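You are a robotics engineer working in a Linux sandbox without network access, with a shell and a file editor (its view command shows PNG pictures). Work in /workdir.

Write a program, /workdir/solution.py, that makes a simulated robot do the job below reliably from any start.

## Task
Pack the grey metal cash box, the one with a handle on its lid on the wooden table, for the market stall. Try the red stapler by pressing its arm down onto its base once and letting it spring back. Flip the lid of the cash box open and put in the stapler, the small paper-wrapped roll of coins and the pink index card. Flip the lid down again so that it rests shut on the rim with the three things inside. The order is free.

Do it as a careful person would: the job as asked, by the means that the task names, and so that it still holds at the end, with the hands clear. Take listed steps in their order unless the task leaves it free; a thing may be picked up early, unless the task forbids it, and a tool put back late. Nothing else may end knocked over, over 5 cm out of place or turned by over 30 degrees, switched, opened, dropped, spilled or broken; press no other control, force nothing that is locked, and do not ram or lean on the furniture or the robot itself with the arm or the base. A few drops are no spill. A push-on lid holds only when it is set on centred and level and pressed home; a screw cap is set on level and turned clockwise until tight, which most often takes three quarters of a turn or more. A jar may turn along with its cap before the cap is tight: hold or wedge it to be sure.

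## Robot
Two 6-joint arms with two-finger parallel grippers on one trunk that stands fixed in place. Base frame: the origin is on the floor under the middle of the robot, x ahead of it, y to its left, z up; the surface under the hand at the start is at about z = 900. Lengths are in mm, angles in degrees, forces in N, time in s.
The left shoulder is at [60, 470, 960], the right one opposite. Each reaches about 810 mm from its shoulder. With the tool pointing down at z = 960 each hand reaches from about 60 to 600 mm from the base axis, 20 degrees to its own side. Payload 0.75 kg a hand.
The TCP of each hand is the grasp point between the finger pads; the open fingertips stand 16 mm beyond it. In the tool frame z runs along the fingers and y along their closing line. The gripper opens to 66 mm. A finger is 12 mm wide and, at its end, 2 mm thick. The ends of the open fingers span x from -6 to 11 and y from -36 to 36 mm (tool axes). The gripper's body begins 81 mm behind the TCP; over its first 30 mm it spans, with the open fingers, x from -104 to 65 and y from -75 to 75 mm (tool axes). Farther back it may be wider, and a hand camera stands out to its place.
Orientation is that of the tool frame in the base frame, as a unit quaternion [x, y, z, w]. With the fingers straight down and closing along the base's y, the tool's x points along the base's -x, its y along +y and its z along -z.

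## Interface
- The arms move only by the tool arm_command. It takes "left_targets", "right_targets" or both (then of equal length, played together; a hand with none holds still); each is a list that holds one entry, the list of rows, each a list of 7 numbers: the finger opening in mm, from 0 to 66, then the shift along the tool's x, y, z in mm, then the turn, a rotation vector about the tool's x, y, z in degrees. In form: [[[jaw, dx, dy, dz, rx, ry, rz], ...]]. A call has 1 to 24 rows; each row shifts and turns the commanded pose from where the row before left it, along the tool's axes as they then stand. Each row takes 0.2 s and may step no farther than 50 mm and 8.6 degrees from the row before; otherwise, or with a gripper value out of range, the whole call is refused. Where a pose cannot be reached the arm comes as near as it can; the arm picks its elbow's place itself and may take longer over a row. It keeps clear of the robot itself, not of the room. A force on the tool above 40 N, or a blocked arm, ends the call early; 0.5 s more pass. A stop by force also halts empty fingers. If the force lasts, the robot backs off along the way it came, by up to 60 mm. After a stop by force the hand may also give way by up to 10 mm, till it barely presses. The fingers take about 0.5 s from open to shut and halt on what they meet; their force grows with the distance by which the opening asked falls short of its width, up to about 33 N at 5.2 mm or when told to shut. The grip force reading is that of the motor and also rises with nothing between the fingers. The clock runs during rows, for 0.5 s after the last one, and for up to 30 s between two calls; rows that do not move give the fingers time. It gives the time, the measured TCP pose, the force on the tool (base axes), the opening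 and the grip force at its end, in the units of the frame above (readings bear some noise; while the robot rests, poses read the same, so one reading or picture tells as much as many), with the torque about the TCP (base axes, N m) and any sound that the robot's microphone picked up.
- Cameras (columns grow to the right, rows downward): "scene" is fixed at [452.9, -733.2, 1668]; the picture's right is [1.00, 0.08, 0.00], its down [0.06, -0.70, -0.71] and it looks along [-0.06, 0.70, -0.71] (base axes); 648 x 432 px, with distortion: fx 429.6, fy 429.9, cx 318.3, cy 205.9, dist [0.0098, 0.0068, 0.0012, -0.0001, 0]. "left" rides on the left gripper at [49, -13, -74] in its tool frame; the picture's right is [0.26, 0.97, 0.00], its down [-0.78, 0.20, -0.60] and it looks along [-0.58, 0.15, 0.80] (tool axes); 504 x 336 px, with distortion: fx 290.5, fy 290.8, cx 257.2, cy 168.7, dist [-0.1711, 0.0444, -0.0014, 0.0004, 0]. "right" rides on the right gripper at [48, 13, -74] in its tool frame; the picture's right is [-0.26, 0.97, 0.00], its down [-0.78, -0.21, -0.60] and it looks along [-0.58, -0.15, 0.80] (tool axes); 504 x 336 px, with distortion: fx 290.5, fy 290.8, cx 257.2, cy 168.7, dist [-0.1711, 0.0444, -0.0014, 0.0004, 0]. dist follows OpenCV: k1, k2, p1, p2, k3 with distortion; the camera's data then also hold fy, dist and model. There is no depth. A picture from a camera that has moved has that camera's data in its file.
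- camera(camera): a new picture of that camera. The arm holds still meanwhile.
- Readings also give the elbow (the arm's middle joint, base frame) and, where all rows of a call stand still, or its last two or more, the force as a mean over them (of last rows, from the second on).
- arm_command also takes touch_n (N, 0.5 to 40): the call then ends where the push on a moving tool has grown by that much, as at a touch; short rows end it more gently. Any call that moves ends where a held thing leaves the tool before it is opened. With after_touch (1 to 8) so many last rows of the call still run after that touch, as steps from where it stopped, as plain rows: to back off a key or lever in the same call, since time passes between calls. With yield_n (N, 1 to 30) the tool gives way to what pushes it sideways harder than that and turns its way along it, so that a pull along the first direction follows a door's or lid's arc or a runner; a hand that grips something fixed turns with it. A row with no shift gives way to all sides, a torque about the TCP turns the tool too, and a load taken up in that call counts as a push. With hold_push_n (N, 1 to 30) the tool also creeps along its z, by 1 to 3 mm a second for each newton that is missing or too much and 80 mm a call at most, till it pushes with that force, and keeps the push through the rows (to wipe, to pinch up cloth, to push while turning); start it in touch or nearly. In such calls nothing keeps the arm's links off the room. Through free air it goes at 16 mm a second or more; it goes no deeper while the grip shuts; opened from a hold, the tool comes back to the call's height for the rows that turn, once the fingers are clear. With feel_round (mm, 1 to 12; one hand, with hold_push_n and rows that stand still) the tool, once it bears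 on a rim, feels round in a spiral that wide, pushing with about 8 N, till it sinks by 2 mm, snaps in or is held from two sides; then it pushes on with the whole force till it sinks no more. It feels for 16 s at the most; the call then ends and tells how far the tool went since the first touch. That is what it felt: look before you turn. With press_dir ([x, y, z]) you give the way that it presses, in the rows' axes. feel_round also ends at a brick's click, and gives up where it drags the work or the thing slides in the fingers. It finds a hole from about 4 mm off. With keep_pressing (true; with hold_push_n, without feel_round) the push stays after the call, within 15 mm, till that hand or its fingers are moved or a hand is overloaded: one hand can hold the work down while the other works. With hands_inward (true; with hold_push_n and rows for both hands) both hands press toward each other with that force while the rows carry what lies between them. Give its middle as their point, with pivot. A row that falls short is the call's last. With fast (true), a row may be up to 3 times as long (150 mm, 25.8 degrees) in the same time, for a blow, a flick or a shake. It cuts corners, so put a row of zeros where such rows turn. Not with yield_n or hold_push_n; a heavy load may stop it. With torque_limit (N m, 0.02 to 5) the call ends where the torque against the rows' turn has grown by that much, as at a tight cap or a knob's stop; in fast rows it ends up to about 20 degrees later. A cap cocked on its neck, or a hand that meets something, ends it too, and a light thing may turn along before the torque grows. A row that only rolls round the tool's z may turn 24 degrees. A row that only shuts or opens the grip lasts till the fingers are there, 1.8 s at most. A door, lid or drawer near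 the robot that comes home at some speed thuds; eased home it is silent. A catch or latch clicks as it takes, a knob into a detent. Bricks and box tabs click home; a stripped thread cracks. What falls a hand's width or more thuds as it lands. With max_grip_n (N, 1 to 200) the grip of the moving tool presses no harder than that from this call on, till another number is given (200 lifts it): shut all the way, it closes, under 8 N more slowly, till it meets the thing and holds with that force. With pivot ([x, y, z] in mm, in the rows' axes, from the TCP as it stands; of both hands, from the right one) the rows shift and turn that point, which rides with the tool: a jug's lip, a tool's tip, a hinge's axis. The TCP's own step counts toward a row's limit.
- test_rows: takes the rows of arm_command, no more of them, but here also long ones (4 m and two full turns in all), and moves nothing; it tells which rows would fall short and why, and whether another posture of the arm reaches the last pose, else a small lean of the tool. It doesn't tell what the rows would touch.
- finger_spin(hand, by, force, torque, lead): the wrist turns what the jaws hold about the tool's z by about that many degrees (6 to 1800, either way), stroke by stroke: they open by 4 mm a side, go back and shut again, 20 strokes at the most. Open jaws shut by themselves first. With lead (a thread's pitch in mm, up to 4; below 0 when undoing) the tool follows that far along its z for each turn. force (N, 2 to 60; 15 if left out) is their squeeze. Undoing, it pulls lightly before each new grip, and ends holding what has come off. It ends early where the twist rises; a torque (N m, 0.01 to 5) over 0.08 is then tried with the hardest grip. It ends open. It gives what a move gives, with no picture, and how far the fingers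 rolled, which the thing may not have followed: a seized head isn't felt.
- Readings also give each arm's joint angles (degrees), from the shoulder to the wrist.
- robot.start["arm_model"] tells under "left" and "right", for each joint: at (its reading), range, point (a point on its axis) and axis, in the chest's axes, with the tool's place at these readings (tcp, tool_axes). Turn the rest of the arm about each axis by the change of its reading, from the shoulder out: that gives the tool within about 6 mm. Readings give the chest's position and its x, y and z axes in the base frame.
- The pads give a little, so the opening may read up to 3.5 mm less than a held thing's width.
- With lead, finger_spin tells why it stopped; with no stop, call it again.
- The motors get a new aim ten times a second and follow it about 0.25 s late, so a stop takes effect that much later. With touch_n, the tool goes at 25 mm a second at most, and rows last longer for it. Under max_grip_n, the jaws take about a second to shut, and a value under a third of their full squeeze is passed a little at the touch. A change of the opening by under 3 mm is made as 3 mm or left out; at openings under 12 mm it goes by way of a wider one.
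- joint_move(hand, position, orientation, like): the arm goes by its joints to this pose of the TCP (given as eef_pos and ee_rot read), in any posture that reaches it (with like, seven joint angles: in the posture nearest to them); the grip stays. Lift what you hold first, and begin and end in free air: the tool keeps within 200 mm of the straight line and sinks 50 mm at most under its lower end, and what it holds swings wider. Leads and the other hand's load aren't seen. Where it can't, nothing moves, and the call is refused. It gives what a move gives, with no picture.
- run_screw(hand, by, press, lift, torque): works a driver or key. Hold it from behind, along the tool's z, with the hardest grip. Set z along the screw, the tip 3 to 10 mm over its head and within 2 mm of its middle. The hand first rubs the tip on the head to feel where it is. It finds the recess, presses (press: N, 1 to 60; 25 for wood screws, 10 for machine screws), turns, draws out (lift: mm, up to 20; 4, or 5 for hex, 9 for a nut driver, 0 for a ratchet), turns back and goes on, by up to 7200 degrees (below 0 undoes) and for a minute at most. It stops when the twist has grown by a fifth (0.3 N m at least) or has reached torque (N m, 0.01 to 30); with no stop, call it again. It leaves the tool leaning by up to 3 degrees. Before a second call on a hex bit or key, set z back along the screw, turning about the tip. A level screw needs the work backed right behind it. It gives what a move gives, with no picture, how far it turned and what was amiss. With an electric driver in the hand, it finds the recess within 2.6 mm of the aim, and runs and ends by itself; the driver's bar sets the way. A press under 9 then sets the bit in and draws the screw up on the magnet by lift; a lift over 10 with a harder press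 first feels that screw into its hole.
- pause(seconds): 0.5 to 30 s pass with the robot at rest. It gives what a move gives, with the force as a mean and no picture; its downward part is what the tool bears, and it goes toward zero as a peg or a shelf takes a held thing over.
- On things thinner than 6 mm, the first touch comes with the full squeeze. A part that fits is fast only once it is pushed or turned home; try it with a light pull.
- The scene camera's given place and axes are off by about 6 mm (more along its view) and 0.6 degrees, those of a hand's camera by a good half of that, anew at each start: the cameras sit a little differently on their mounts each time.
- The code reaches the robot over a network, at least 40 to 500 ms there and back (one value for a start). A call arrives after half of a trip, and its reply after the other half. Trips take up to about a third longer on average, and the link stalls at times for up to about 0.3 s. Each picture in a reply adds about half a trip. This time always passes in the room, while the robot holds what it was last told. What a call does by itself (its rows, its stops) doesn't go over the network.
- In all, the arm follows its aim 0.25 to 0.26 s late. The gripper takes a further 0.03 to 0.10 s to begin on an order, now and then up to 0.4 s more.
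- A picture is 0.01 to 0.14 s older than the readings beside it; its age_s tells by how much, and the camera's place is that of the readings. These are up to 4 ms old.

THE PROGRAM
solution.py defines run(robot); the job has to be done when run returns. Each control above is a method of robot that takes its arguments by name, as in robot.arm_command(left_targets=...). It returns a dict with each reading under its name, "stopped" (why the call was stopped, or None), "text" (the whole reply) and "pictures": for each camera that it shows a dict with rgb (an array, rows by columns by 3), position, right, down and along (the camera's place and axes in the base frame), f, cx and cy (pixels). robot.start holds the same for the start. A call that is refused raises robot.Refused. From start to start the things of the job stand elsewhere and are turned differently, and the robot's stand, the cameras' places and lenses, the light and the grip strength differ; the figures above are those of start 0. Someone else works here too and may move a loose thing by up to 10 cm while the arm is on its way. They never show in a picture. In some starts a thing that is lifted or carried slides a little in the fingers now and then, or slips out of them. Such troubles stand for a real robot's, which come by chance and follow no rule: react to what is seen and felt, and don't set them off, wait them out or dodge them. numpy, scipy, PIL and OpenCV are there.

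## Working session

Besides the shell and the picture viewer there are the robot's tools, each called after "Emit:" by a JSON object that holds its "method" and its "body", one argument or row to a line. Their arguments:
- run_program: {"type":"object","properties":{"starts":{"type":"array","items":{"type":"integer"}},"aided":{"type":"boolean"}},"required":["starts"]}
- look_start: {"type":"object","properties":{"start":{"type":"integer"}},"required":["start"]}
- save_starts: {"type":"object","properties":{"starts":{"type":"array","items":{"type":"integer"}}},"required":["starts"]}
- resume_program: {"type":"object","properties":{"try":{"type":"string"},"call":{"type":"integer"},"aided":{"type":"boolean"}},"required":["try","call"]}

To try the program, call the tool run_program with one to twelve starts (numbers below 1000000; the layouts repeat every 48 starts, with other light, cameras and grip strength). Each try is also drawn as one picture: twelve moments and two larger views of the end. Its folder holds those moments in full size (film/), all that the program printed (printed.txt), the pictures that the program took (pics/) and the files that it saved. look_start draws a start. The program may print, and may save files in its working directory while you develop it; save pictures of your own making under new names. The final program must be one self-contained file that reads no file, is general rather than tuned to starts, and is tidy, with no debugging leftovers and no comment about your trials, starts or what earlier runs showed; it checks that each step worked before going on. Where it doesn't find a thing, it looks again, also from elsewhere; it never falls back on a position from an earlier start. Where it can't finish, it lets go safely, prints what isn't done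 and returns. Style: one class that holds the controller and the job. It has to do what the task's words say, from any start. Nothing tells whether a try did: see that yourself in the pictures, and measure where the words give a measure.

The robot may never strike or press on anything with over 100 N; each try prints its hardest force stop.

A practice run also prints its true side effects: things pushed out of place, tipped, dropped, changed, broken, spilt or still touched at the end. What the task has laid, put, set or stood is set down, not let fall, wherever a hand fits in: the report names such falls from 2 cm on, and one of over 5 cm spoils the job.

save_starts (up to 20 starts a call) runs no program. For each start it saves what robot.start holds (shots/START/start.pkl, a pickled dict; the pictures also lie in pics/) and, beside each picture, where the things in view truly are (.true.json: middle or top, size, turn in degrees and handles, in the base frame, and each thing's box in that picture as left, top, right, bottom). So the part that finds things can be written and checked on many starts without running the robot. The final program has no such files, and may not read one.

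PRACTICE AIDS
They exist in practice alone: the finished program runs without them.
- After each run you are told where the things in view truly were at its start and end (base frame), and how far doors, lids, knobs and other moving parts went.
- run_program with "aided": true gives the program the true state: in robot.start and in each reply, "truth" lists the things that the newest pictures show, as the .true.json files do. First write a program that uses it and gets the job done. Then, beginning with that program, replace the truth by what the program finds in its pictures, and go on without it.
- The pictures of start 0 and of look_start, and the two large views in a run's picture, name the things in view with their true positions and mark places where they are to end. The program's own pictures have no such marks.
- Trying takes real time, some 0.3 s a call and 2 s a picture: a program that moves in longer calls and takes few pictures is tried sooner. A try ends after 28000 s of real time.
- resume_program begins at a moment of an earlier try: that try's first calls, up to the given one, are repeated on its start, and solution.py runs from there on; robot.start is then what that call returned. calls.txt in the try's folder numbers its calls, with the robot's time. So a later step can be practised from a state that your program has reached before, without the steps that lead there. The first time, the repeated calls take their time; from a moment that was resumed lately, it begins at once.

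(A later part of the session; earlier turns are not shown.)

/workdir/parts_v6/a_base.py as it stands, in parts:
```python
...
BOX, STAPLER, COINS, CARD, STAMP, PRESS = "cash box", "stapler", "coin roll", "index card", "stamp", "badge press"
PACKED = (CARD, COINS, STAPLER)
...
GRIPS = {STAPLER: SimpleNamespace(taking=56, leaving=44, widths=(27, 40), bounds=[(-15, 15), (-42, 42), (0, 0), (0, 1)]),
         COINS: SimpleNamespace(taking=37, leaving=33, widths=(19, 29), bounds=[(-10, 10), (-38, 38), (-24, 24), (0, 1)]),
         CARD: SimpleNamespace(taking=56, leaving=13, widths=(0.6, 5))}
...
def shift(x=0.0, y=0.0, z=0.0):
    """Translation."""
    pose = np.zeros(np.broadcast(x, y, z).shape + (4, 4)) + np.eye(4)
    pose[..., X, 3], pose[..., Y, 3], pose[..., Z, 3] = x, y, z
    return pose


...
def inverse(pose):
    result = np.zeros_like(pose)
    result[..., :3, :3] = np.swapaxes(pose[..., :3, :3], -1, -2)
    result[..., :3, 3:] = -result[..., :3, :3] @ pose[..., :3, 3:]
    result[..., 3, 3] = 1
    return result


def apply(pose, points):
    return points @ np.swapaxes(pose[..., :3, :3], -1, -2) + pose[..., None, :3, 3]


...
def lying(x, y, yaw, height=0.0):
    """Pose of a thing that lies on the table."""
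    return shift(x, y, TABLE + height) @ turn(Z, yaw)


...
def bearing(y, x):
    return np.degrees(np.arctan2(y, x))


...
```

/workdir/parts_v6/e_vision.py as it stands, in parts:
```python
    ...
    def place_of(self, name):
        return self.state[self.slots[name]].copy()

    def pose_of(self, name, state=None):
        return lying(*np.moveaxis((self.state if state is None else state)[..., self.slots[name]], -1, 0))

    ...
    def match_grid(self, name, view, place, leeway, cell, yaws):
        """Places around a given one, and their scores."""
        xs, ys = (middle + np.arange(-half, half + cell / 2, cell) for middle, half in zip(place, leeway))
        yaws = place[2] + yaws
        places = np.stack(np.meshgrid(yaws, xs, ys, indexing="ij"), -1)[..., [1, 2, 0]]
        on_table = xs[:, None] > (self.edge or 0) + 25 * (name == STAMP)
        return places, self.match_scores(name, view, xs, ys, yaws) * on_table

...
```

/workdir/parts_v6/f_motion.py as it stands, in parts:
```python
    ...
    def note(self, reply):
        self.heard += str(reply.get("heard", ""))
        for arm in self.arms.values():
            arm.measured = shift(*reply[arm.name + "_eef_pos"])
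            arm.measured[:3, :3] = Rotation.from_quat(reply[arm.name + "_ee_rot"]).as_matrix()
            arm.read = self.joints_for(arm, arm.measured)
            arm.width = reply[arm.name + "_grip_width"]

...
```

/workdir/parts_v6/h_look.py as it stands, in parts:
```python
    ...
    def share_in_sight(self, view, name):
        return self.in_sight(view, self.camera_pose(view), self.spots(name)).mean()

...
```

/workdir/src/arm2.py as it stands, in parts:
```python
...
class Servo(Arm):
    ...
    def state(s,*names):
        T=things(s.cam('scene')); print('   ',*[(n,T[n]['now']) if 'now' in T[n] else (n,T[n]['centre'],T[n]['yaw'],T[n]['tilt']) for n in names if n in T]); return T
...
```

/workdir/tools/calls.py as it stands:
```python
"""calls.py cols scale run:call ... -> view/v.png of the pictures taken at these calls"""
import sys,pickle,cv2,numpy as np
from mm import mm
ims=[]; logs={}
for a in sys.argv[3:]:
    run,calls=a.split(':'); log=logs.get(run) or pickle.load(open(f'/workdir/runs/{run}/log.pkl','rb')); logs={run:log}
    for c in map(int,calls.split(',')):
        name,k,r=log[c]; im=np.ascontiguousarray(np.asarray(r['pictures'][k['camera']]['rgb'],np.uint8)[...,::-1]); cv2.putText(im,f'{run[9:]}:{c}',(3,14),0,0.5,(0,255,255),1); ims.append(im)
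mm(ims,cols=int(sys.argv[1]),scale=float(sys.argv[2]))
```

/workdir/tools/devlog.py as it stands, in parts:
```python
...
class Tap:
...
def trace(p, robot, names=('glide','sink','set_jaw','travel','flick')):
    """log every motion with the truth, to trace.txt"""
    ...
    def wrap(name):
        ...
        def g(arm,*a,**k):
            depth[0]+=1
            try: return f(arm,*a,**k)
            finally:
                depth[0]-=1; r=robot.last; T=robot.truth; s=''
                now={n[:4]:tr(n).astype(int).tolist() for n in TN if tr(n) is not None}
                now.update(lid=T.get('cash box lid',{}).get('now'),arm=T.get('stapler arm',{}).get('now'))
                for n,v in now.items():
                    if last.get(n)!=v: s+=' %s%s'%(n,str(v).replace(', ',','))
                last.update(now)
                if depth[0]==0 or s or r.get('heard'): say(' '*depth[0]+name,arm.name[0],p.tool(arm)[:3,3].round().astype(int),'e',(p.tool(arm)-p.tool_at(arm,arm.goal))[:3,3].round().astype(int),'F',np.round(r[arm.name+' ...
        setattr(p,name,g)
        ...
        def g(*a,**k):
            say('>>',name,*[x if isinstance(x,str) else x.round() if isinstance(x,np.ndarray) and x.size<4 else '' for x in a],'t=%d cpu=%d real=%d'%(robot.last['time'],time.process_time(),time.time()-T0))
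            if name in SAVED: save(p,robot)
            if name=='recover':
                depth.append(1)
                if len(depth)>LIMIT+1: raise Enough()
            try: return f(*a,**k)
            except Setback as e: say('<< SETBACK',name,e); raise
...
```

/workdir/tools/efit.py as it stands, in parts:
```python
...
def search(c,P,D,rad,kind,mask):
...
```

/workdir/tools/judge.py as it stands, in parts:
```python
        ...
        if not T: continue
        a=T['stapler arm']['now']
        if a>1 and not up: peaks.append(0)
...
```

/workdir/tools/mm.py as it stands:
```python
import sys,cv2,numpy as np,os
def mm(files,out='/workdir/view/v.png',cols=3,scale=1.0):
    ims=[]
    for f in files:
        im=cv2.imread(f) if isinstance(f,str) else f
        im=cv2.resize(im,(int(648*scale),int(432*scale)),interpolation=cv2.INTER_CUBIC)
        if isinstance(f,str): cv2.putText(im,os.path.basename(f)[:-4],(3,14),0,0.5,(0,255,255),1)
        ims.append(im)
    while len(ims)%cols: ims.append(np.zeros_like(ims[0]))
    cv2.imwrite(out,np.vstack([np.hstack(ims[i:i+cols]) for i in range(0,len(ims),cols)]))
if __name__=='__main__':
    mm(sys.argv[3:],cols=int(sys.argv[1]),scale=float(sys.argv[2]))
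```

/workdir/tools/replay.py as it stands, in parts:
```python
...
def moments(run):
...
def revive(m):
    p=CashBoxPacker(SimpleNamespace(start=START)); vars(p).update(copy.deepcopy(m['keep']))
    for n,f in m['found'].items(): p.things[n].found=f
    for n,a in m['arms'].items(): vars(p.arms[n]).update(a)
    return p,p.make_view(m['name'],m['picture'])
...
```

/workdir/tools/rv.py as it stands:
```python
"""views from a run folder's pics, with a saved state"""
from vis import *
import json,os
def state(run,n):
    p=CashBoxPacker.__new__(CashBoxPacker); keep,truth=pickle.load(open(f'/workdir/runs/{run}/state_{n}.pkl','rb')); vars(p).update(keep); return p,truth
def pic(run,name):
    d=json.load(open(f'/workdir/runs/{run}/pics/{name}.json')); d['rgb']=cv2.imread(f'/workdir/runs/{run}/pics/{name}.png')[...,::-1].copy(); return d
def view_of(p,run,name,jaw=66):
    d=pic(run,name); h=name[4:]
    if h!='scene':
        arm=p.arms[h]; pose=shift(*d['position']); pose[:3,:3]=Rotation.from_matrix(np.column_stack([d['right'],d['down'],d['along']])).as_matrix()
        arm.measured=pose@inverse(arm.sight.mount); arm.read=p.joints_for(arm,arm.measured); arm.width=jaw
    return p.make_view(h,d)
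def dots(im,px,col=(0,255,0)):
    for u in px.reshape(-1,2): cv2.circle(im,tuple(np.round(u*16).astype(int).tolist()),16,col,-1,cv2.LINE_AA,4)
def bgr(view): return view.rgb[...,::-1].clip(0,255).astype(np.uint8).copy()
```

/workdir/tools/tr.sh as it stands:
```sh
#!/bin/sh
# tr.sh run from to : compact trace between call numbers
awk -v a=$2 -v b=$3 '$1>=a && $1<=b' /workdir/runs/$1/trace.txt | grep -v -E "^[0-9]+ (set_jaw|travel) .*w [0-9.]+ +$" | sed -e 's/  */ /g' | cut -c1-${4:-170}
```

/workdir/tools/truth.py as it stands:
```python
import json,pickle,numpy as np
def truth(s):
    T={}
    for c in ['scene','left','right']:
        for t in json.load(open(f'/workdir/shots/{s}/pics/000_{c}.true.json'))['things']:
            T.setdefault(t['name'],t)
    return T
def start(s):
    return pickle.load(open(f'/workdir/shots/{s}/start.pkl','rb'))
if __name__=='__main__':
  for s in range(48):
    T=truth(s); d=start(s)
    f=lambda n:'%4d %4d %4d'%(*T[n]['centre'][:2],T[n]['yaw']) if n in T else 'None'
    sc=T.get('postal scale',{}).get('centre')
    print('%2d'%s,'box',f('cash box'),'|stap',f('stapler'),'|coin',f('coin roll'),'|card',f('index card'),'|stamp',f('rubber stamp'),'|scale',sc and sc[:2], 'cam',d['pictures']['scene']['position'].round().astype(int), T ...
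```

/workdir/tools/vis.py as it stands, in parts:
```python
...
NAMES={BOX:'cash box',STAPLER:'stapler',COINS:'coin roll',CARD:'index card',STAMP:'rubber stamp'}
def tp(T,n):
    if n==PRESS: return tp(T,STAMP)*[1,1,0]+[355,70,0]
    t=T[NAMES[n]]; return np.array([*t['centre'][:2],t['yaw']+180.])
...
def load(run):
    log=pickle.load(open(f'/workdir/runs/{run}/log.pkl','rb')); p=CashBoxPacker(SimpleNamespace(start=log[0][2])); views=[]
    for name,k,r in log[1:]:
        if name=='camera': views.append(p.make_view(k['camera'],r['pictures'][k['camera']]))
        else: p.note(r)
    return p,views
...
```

```bash
cd /workdir/tools && cat > t_grip.py <<'E'
"""per take: where the fingertips are in the thing's frame, tilt after the lift and before the release"""
from vis import *
import os,re
rows={n:[] for n in PACKED}; empty=[]
for run in sorted(r for r in os.listdir('/workdir/runs') if r[:3] in sys.argv[1].split(',')):
    log=pickle.load(open(f'/workdir/runs/{run}/log.pkl','rb')); L=open(f'/workdir/runs/{run}/trace.txt').read().split('\n')
    TT=[]; T={}
    for n,k,r in log: T={**T,**{t['name']:t for t in r.get('truth',[])}}; TT.append(T)
    name=None; err_=np.zeros(3); step=''
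    for j,l in enumerate(L):
        if '>>' in l: step=l.split()[2]; name=next((n for n in PACKED if n in l),None) if step=='take' else None
        m=re.search(r'cash\[([^]]*)\]',l) if ' see ' in l else None
        if m: err_=np.array(m.group(1).split(),float)*[1,1,0]
        if ' set_jaw ' not in l: continue
        c=int(l.split()[0]); hand={'l':'left','r':'right'}[l.split()[2]]
        if log[c][1].get(hand+'_targets',[[[9]]])[0][0][0]!=0: continue
        w=log[c][2][hand+'_grip_width']
        if step=='drag_card': empty.append(w)
        if not name or not GRIPS[name].widths[0]<=w<=GRIPS[name].widths[1]: continue
        t=TT[c][NAMES[name]]; pos=np.array(re.search(r'\[([^]]*)\]',l).group(1).split(),float)-err_; R=Rotation.from_quat(log[c][2][hand+'_ee_rot']).as_matrix()
        P=lying(*tp(TT[c],name)); q=apply(inverse(P),(pos+16*R[:,2]+2.8*R[:,0])[None])[0]; d=P[:3,:3].T@R[:,2]
        ws=[]; tl=[]; k=c+1
        while k<len(log) and (log[k][0]!='arm_command' or log[k][1].get(hand+'_targets',[[[0]]])[0][0][0]==0):
            if log[k][0]=='arm_command': ws.append(log[k][2][hand+'_grip_width']); tl.append(TT[k][NAMES[name]].get('tilt',0))
            k+=1
        h=43 if name==STAPLER else 12
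        rows[name].append((run[:3]+'_'+run[9:],c,q[0]+(h-q[2])*d[0]/d[2] if name!=CARD else min(63.5-abs(q[0]),38-abs(q[1])),q[2],bearing(d[0],-d[2]),w,min(ws),tl[0],max(tl),log[c][2][hand+'_grasp_force']))
print('empty',np.percentile(empty,[0,50,90,100]))
for n in PACKED:
    print(n,len(rows[n]),'x z pitch w minw tilt0 maxtilt force'); A=np.array([r[2:] for r in rows[n]]); print(np.percentile(A,[0,10,50,90,100],axis=0))
    for r in sorted(rows[n],key=lambda r:r[2]):
        if n==STAPLER and len(sys.argv)>2 or n!=CARD and r[8]>9 or n==CARD and r[6]<1: print(r[0],r[1],np.array(r[2:]).round(1 if n==CARD else 0))
E
OMP_NUM_THREADS=1 python3 t_grip.py 039,040,041 all | sed 's/  */ /g; s/\. / /g'
```

```text
empty [0 0 0 0.]
index card 33 x z pitch w minw tilt0 maxtilt force
[[ 2.1 6.3 -80.2 0.9 0 7 18 20.7]
 [ 7.3 9 -77 1.1 0.9 9 26 22.9]
 [ 11.2 11.2 -46.9 1.3 1.2 11 34 31.2]
 [ 16.5 13.6 70 2 1.4 16 129.8 33.2]
 [ 17.9 19.3 78.8 2.2 1.4 20 157 33.6]]
041_74 195 [ 7.2 11.2 67.5 2.2 0.5 18 18 32.4]
039_22 174 [ 8 10.7 -74.2 0.9 0.7 10 28 22.6]
040_84 123 [ 13.3 11.4 -73.4 1.1 0 12 157 29.1]
039_17 155 [ 16.5 10.3 -76.5 1.2 0.9 10 25 30.8]
coin roll 48 x z pitch w minw tilt0 maxtilt force
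[[-13.2 1.9 -40.3 23.2 0 0 0 21.2]
 [ -3.8 3.8 -27.9 23.6 23.3 0 1 24.8]
 [ 0 5.9 -0.7 25.9 25.7 1 2 32.5]
 [ 3.3 8.8 20.3 26.3 26.3 3 27.9 33.2]
 [ 5.8 10.8 43 26.5 26.4 11 82 33.4]]
039_39 128 [-7 11 43 23 23 2 82 33.]
041_75 219 [ -4 6 -10 26 25 1 30 23.]
041_74 276 [ -2 7 -27 23 23 11 11 33.]
041_76 242 [ -2 9 -34 26 23 1 15 33.]
040_61 74 [-1 6 5 26 26 1 17 33.]
040_62 193 [ 1 5 -8 26 24 1 15 33.]
039_15 159 [ 3 4 -23 26 26 0 27 21.]
041_80 151 [ 3 8 -30 24 24 11 50 33.]
040_62 47 [ 3 7 -29 26 23 1 43 33.]
039_39 99 [ 4 10 25 23 23 5 59 32.]
stapler 62 x z pitch w minw tilt0 maxtilt force
[[-15.7 18.8 -44 31.2 30 0 0 21.3]
 [ -3.8 20.8 -37.3 31.5 31.3 0 1 23.3]
 [ -0.2 24.6 0.6 32.2 32 1 1 32.5]
 [ 5 27.5 38.3 33.3 33.3 2.9 48.7 33.3]
 [ 9 29.4 43.1 34.8 34.8 57 100 33.6]]
040_61 51 [-16 27 42 33 33 2 2 33.]
040_58 179 [-6 25 31 32 32 1 57 29.]
039_15 191 [-6 27 43 33 33 1 66 21.]
040_84 260 [-6 26 42 33 32 1 1 33.]
039_25 83 [-5 25 37 32 32 1 1 33.]
041_67 256 [-4 23 -3 32 32 1 1 29.]
041_79 227 [-4 21 7 32 32 0 0 27.]
039_25 336 [-4 20 21 31 31 1 1 33.]
039_0 211 [-3 23 15 32 32 0 4 33.]
039_44 43 [ -3 27 -37 34 34 2 2 33.]
041_77 43 [-3 25 32 32 32 0 1 33.]
040_52 46 [-3 21 3 32 31 1 4 22.]
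041_67 70 [ -3 26 -33 34 33 1 2 30.]
041_75 46 [ -2 25 -22 33 33 1 1 23.]
040_60 52 [-2 23 2 32 32 1 1 33.]
040_84 47 [-2 23 1 32 32 0 0 33.]
039_39 282 [ -2 28 -37 33 33 1 2 33.]
041_78 195 [ -2 29 -43 33 33 1 1 32.]
040_56 360 [-2 19 4 31 31 0 1 26.]
041_75 70 [-1 28 41 32 32 1 1 23.]
041_75 245 [-1 23 20 32 32 1 1 23.]
041_64 213 [-1 21 18 32 32 0 1 23.]
041_71 45 [-1 21 -1 32 32 0 4 31.]
040_54 46 [-1 20 16 31 31 1 1 28.]
041_77 170 [ -1 25 -31 33 33 1 1 33.]
041_64 174 [-1 22 15 32 31 57 64 24.]
040_53 44 [ -1 28 -37 35 35 1 2 32.]
039_9 275 [-1 26 31 32 32 1 1 33.]
039_39 172 [ -1 21 -11 31 31 3 3 33.]
040_49 48 [-0 21 -1 31 30 5 5 33.]
040_50 186 [ -0 24 -29 32 32 1 1 27.]
041_67 45 [-0 22 -0 32 32 1 3 29.]
041_76 89 [ -0 23 -21 32 32 0 1 33.]
041_71 207 [-0 22 16 32 32 1 1 31.]
040_52 194 [ 0 26 -32 33 33 0 0 22.]
039_17 45 [ 1 20 0 32 32 0 1 31.]
040_58 45 [ 1 24 -28 32 32 1 1 28.]
041_76 266 [ 1 27 32 32 32 0 1 33.]
041_79 47 [ 1 23 18 32 32 1 1 27.]
040_53 75 [ 1 26 34 33 33 0 1 31.]
039_22 222 [ 1 21 16 32 32 1 1 28.]
040_60 248 [ 1 21 -9 32 32 0 1 33.]
039_0 44 [ 1 25 -30 32 32 3 49 33.]
041_76 47 [ 2 21 -17 32 32 1 29 33.]
040_54 197 [ 2 26 -39 33 33 0 78 28.]
040_62 224 [ 2 29 40 33 33 2 2 33.]
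041_76 118 [ 2 28 38 34 34 1 1 33.]
039_39 61 [ 2 19 -8 32 32 0 2 32.]
040_60 75 [ 3 26 -37 33 33 1 1 33.]
041_80 40 [ 3 20 -11 32 31 1 2 33.]
041_69 194 [ 4 23 -25 32 32 1 46 32.]
041_74 42 [ 4 27 -40 33 33 0 1 33.]
041_80 176 [ 4 26 35 32 33 22 23 33.]
039_44 229 [ 5 26 36 32 32 1 1 33.]
040_53 233 [ 5 21 24 31 31 1 1 31.]
039_9 73 [ 5 23 -23 32 32 4 4 34.]
040_49 209 [ 5 25 -39 33 33 1 1 33.]
040_56 43 [ 6 26 28 32 32 1 4 26.]
039_25 52 [ 8 26 -44 32 32 0 71 34.]
039_17 225 [ 9 27 -43 33 32 31 100 31.]
041_74 301 [ 9 28 39 32 32 1 1 33.]
041_68 202 [ 9 24 -36 33 33 1 1 33.]
```

```bash
cd /workdir/tools && cat > t_piv.py <<'E'
from vis import *
for run,c in [('040_58',179),('039_15',191),('041_64',174),('039_0',44),('041_76',47),('040_54',197),('041_69',194),('041_80',176),('039_25',52),('039_17',225)]:
    log=pickle.load(open('/workdir/runs/%s/log.pkl'%run.replace('_','_start'),'rb')); hand=[k for k in log[c][1] if 'targets' in k][0][:-8]; out=[]; k=c; T={}
    for r in log[:c]: T.update({t['name']:t for t in r[2].get('truth',[])})
    P0=lying(*tp(T,STAPLER)); G=None
    while k<len(log):
        n,kw,r=log[k]; new={t['name']:t for t in r.get('truth',[])}
        if n=='arm_command' and 'stapler' in new and 'stapler arm' in new:
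            tool=shift(*r[hand+'_eef_pos']); tool[:3,:3]=Rotation.from_quat(r[hand+'_ee_rot']).as_matrix()
            if G is None: G=inverse(tool)@P0
            q=apply(inverse(tool@G),np.array([new['stapler']['centre'],new['stapler arm']['centre']])); d=q[1]-q[0]
            s='%d:%+.0f(%.0f,%.0f)z%.0f F%.0f'%(k-c,bearing(d[0],d[2]),q[1,0],q[1,2],tool[2,3]-900,r[hand+'_ft_force'][2]); out.append(s)
        if n=='arm_command' and kw.get(hand+'_targets',[[[0]]])[0][0][0]>0: break
        k+=1
    print(run,' '.join(out[:5]+out[5:][-2:]))
E
OMP_NUM_THREADS=1 python3 t_piv.py
```

```text
040_58 0:-5(-2,41)z38 F3 1:-4(-2,41)z101 F-12 2:-5(-3,41)z150 F-8 3:-4(-3,43)z106 F-4 5:-4(-2,42)z51 F4 10:-6(-3,42)z43 F11 11:-3(-2,42)z43 F1
039_15 0:-4(-1,41)z40 F-1 1:-4(-1,42)z99 F-11 2:-3(-2,43)z151 F3 3:-5(-1,45)z104 F3 5:-5(-1,45)z51 F4 10:-4(-1,45)z42 F10 11:-5(-1,47)z39 F4
041_64 0:-3(-1,41)z34 F6 1:-59(-7,22)z102 F-11 2:-63(-8,20)z111 F-9 4:-59(-13,26)z93 F36 5:-41(-19,29)z95 F-11 15:+3(-28,46)z31 F20 16:-2(-29,56)z21 F11
039_0 0:-1(-2,42)z42 F0 1:-3(-3,42)z108 F-10 2:-1(-4,41)z100 F3 3:-6(3,34)z116 F0 5:-7(2,35)z60 F4 10:-7(3,36)z48 F14 11:-8(2,38)z46 F5
041_76 0:-2(-1,41)z35 F-0 1:-1(-2,42)z101 F-12 2:-10(-4,39)z100 F2 3:-5(-8,39)z109 F-0 5:-11(-11,40)z50 F5 10:-6(-10,42)z35 F15 11:-6(-11,46)z29 F7
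040_54 0:-2(-2,41)z36 F-0 1:-4(-1,41)z104 F-11 2:-3(-9,42)z153 F-6 3:-4(-6,35)z115 F0 5:-6(-7,36)z58 F3 10:-4(-6,36)z48 F4 11:-5(-7,36)z47 F3
041_69 0:-3(-2,41)z37 F1 1:-3(-3,41)z103 F-12 2:-4(-2,41)z110 F4 3:-3(-3,41)z112 F-1 4:-4(-3,42)z112 F-3 11:-4(-2,41)z42 F10 12:-4(-4,45)z38 F7
041_80 0:-2(0,41)z43 F1 1:-27(3,28)z110 F-11 2:-28(-3,31)z110 F-7 4:-21(-5,34)z75 F13 5:-7(-7,39)z51 F8 9:-4(-7,41)z48 F13 10:-6(-5,50)z40 F4
039_25 0:-2(-1,41)z36 F3 1:-4(-2,42)z99 F-11 2:-2(-0,47)z92 F2 3:+1(-2,54)z93 F-3 5:+3(-2,53)z38 F5 11:-0(-2,53)z26 F8 12:+0(-2,55)z24 F5
039_17 0:-3(-1,41)z38 F10 1:-34(-1,42)z106 F-12 2:-35(-1,40)z311 F-14 3:-32(-1,41)z106 F4 5:-14(-1,41)z59 F7 11:-5(-2,41)z44 F12 12:-2(-2,47)z38 F6
```

```bash
cd /workdir/tools && export OMP_NUM_THREADS=1; time (ls ../runs | grep ^041 | xargs -P2 -n1 timeout 280 python3 replay.py | tr '\n' ' ')
```

```text
Could not yet put the stapler in: the hand has met something. Could not yet put the stapler in: the stapler has been moved. 041_start64 47 041_start67 54 Could not yet open the lid: the lid fell shut again. 041_start69 42 Could not yet try the stapler: the stapler does not show where it was. Could not yet try the stapler: the stapler has been moved. 041_start68 45 Could not yet open the lid: the lid fell shut again. 041_start71 47 Could not yet open the lid: the lid did not come up. Could not yet open the lid: the lid fell shut again. Could not yet put the index card in: the index card has slipped from the fingers. 041_start74 66 041_start75 54 041_start77 38 Could not yet open the lid: the stapler does not show where it was. Could not yet open the lid: the stapler has been moved. 041_start76 58 041_start78 44 041_start79 50 041_start80 39 
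real	5m0.860s
user	9m17.791s
sys	0m5.842s
```

```bash
cd /workdir/tools && export OMP_NUM_THREADS=1; cat > t_put.py <<'E'
"""box check in the pictures taken just before a put, a flick, a pull or a handle grip"""
from replay import *
rng=np.random.default_rng(0); R=[]; ims=[]
runs=sorted(r for r in os.listdir('/workdir/runs') if r[:3] in sys.argv[1].split(','))[int(sys.argv[2])::2]
def sc(p,v):
    P,S=p.match_grid(BOX,v,p.place_of(BOX),(129,129),3,np.linspace(-48,48,31)); o=P-p.place_of(BOX); d=np.hypot(o[...,0],o[...,1])
    return S[(d<9)&(abs(o[...,2])<5)].max(),S[d>25].max()
for run in runs:
    steps=[(int(l.split()[0]),l.split()[2]) for l in open(f'/workdir/runs/{run}/trace.txt') if '>>' in l]
    for m in moments(run):
        st=[s for c,s in steps if c<m['call']][-1]
        if m['wanted'] or st not in('put','open_lid','shut_lid','slide_box'): continue
        T=m['truth']; p,v=revive(m); q=(inverse(p.pose_of(BOX))@p.tool(p.arms[m['name']]))[:3,3]
        if st=='put' and not (abs(q[:2])<[125,84]).all(): continue
        if st in('open_lid','slide_box'): st='handle' if abs(q[1])<60 else 'flick'
        if st=='put': st+=' '+p.arms[m['name']].load
        e=abs(err(p.place_of(BOX),T,BOX)).max(); key=run[:3]+'_'+run[9:],m['call'],st
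        R.append((*key,'same' if e<14 else 'real',p.share_in_sight(v,BOX),*sc(p,v))); s0=p.state.copy()
        for k in range(3*int(e<14)):
            a=rng.uniform(0,6.28); d=rng.uniform(45,90); p.state=s0.copy(); p.state[p.slots[BOX]]+=[d*np.cos(a),d*np.sin(a),rng.uniform(-15,15)]
            R.append((*key,'moved',p.share_in_sight(v,BOX),*sc(p,v)))
pickle.dump(R,open('/tmp/jump%s.pkl'%sys.argv[2],'wb'))
E
(timeout 560 python3 t_put.py 039,040,041 0 & timeout 560 python3 t_put.py 039,040,041 1; wait); python3 - <<'E'
import pickle,numpy as np
R=pickle.load(open('/tmp/jump0.pkl','rb'))+pickle.load(open('/tmp/jump1.pkl','rb'))
for n in sorted({x[2] for x in R}):
  for k in('same','moved','real'):
        r=np.array([x[4:] for x in R if x[2]==n and x[3]==k])
        if len(r): print(n,k,len(r),'share',np.percentile(r[:,0],[0,50]).round(2),'local',np.percentile(r[:,1],[0,10,50,90,100]).round(2),'far-local',np.percentile(r[:,2]-r[:,1],[0,10,50,90,100]).round(2))
E
python3 calls.py 4 0.7 041_start64:177,216 $(for s in 67 68; do echo -n " 041_start$s:"; grep -A3 ">> put" ../runs/041_start$s/trace.txt | grep see | tail -3 | cut -d' ' -f1 | paste -sd,; done)
```

```text
flick same 42 share [0.18 0.27] local [0.08 0.1  0.15 0.27 0.32] far-local [-0.08 -0.04  0.03  0.08  0.09]
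flick moved 126 share [0.   0.27] local [-0.01  0.01  0.05  0.11  0.2 ] far-local [0.03 0.09 0.15 0.2  0.27]
flick real 1 share [0.27 0.27] local [0.05 0.05 0.05 0.05 0.05] far-local [0.14 0.14 0.14 0.14 0.14]
handle same 42 share [0.   0.09] local [0.14 0.16 0.21 0.25 0.26] far-local [-0.07 -0.05 -0.02  0.01  0.07]
handle moved 126 share [0.   0.09] local [-0.02  0.01  0.05  0.11  0.15] far-local [0.06 0.11 0.16 0.22 0.29]
put coin roll same 31 share [0. 0.] local [0.   0.03 0.1  0.16 0.22] far-local [-0.07 -0.03  0.03  0.06  0.11]
put coin roll moved 93 share [0. 0.] local [-0.    0.    0.02  0.07  0.13] far-local [0.02 0.05 0.09 0.14 0.21]
put index card same 31 share [0. 0.] local [0.   0.01 0.05 0.11 0.15] far-local [-0.    0.03  0.05  0.08  0.12]
put index card moved 93 share [0. 0.] local [-0.01  0.    0.02  0.06  0.14] far-local [0.02 0.03 0.07 0.14 0.2 ]
put stapler same 30 share [0. 0.] local [0.02 0.06 0.13 0.16 0.18] far-local [-0.02 -0.01  0.    0.04  0.1 ]
put stapler moved 90 share [0. 0.] local [-0.01 -0.    0.01  0.07  0.13] far-local [0.01 0.07 0.11 0.15 0.19]
put stapler real 1 share [0. 0.] local [0.02 0.02 0.02 0.02 0.02] far-local [0.1 0.1 0.1 0.1 0.1]
shut_lid same 32 share [0. 0.] local [0.01 0.02 0.06 0.08 0.09] far-local [-0.01  0.01  0.03  0.07  0.09]
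shut_lid moved 96 share [0. 0.] local [-0.02  0.    0.02  0.06  0.07] far-local [0.02 0.03 0.06 0.09 0.15]
```

View /workdir/view/v.png

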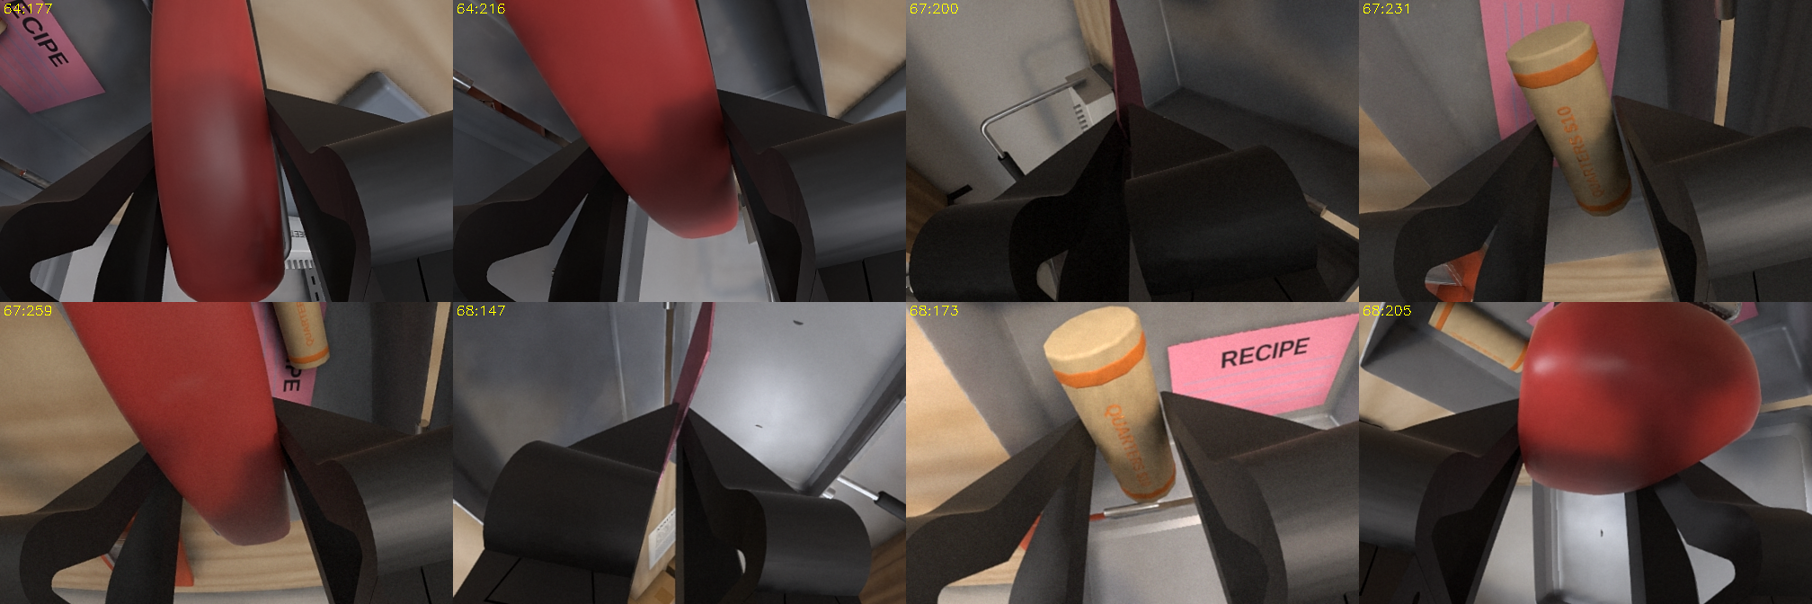

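```bash
cd /workdir/tools && cat > t_flick.py <<'E'
from vis import *
import os,re
for run in sorted(r for r in os.listdir('/workdir/runs') if r[:3] in sys.argv[1].split(',')):
    log=pickle.load(open(f'/workdir/runs/{run}/log.pkl','rb')); L=open(f'/workdir/runs/{run}/trace.txt').read().split('\n')
    TT=[]; T={}; out=[]; bad=False
    for n,k,r in log: T={**T,**{t['name']:t for t in r.get('truth',[])}}; TT.append(T)
    for j,l in enumerate(L):
        m=re.search(r'cash\[([^]]*)\]',l) if ' see ' in l else None
        if m: e=np.array(m.group(1).split(),float)
        if ' glide ' in l: g=l
        if ' flick ' not in l: continue
        c=int(g.split()[0]); hand={'l':'left','r':'right'}[g.split()[2]]; r=log[c][2]
        f=next(i for i in range(c,c+4) if log[i][1].get('fast')); rows=np.array(log[f][1][hand+'_targets'][0])
        pos=np.array(re.search(r'\[([^]]*)\]',g).group(1).split(),float); R=Rotation.from_quat(r[hand+'_ee_rot']).as_matrix()
        tip=pos+16*R[:,2]-33*np.sign(R[2,1])*R[:,1]+2.8*R[:,0]; B=lying(*(tp(TT[c],BOX)+e)); q=apply(inverse(B),tip[None])[0]; d=B[:3,:3].T@R[:,2]
        mv=B[:2,:2].T@(tp(TT[f],BOX)-tp(TT[c],BOX))[:2]; a=TT[f]['cash box lid']['now']; bad|=a<5
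        out.append('s%.0f y%.0f>%.0f%s b%.0f'%(np.linalg.norm(rows[1,1:4]),q[1],a,'c' if 'click' in str(log[f][2].get('heard')) else '',mv[1]))
    print(run[:3],run[9:],hand[0],'az%.0f d%.0f el%.0f'%(bearing(d[0],-d[1]),np.degrees(np.arcsin(-d[2])),r[hand+'_joint angles'][3]),' | '.join(out))
E
OMP_NUM_THREADS=1 python3 t_flick.py 039,040,041
```

```text
039 0 r az2 d20 el79 s149 y80>-0c b-1 | s120 y80>17 b-6Traceback (most recent call last):
  File "/workdir/tools/t_flick.py", line 18, in <module>
    print(run[:3],run[9:],hand[0],'az%.0f d%.0f el%.0f'%(bearing(d[0],-d[1]),np.degrees(np.arcsin(-d[2])),r[hand+'_joint angles'][3]),' | '.join(out))
                                                                                                          ~^^^^^^^^^^^^^^^^^^^^^^
KeyError: 'right_joint angles'
```

```bash
cd /workdir/tools && sed -i 's/^    print(run\[:3\]/    if out: print(run[:3]/' t_flick.py && OMP_NUM_THREADS=1 python3 t_flick.py 039,040,041
```

```text
039 0 r az2 d20 el79 s149 y80>-0c b-1 | s120 y80>17 b-6
039 15 r az0 d19 el130 s149 y81>-0c b-5 | s120 y79>14 b-13
039 17 r az2 d23 el74 s149 y83>13 b-11
039 22 r az10 d24 el89 s149 y84>-0c b-1 | s120 y84>18 b-4 | s149 y84>-0c b-1 | s120 y84>-0c b0 | s120 y83>16 b-4
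039 25 r az-12 d19 el81 s149 y80>-0c b-1 | s120 y81>16 b-3
039 39 l az-2 d23 el101 s149 y83>16 b-12
039 44 r az14 d20 el108 s149 y82>15 b-16 | s149 y82>-0c b-4 | s149 y81>14 b-16
039 9 r az11 d18 el82 s149 y80>-0c b2 | s120 y80>17 b-4 | s149 y80>18 b-10
040 49 l az20 d19 el108 s119 y82>14 b-15
040 50 l az-6 d17 el82 s119 y82>10 b-10
040 52 r az2 d22 el83 s119 y83>11 b-10
040 53 r az-10 d21 el93 s119 y83>14 b-8
040 54 r az0 d23 el85 s119 y82>0 b-13 | s149 y82>15 b-9
040 56 r az-12 d18 el82 s119 y80>-0 b-4 | s149 y80>-0c b-0 | s131 y81>-0c b0 | s113 y80>15 b-9
040 58 r az-10 d19 el83 s119 y83>10 b-9
040 60 r az-3 d20 el83 s119 y81>16 b-4
040 61 r az-5 d22 el80 s119 y83>16 b-5
040 62 r az6 d20 el83 s119 y80>17 b-7
040 84 r az-34 d18 el124 s119 y84>15 b-19 | s119 y84>16 b-16 | s119 y83>13 b-19
041 64 r az33 d18 el105 s119 y81>18 b-1
041 67 r az-4 d23 el83 s119 y82>16 b-4
041 68 r az-5 d15 el95 s119 y80>14 b-8
041 69 r az3 d21 el81 s119 y81>-0c b-1 | s101 y82>14 b-5
041 71 r az7 d20 el83 s119 y81>-0c b-1 | s101 y82>14 b-6
041 74 r az16 d21 el114 s119 y109>-0 b-5 | s149 y85>-0c b-7 | s131 y85>16 b-13
041 75 r az-3 d17 el111 s119 y82>15 b-12
041 76 r az-10 d22 el79 s119 y83>10 b-10
041 77 r az5 d20 el117 s119 y83>16 b-13
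041 78 r az15 d21 el94 s119 y85>16 b-4
041 79 r az-5 d24 el83 s119 y83>16 b-4
041 80 r az-13 d19 el78 s119 y80>12 b-9
```

```bash
cd /workdir/tools && sh tr.sh 041_start74 96 116 150; OMP_NUM_THREADS=1 python3 calls.py 4 0.7 041_start74:$(sh tr.sh 041_start74 96 125 | grep -E "see r None|seam_shows" | cut -d' ' -f1 | paste -sd,)
```

```text
96 glide r [ 553 -197 999] e [-3 6 -1] F [18 11 -4] el90 w 7.8 cash[562,-175,927,-102,0] 
98 glide r [ 540 -233 1024] e [-1 0 0] F [19 5 -1] el93 w 25.9 
101 see r cash box True cash[-3.6 -9.6 -0.8] lid 0.0
104 see r cash box True cash[-3.2 -8.9 -0.5] lid 0.0
106 travel r [ 426 -175 995] e [-1 -1 -1] F [1 1 4] el112 w 65.9 cash[539,-107,927,-101,0] 
108 see r None False cash[ 20. -76.7 -1.5] lid 0.0
109 glide r [ 449 -175 955] e [-3 3 -3] F [-14 -11 2] el111 w 65.9 cash[546,-108,927,-99,0] 
113 glide r [ 471 -185 954] e [ 0 -2 -4] F [-14 -10 2] el110 w 65.9 cash[563,-109,927,-94,0] 
114 seam_shows True true lid -0.0
115 flick r [ 492 -190 1037] e [0 0 0] F [1 3 6] el102 w 65.9 cash[568,-109,927,-92,0] 
116 glide r [ 648 -228 1141] e [ 3 -6 -5] F [-19 -12 -4] el68 w 65.9 
```

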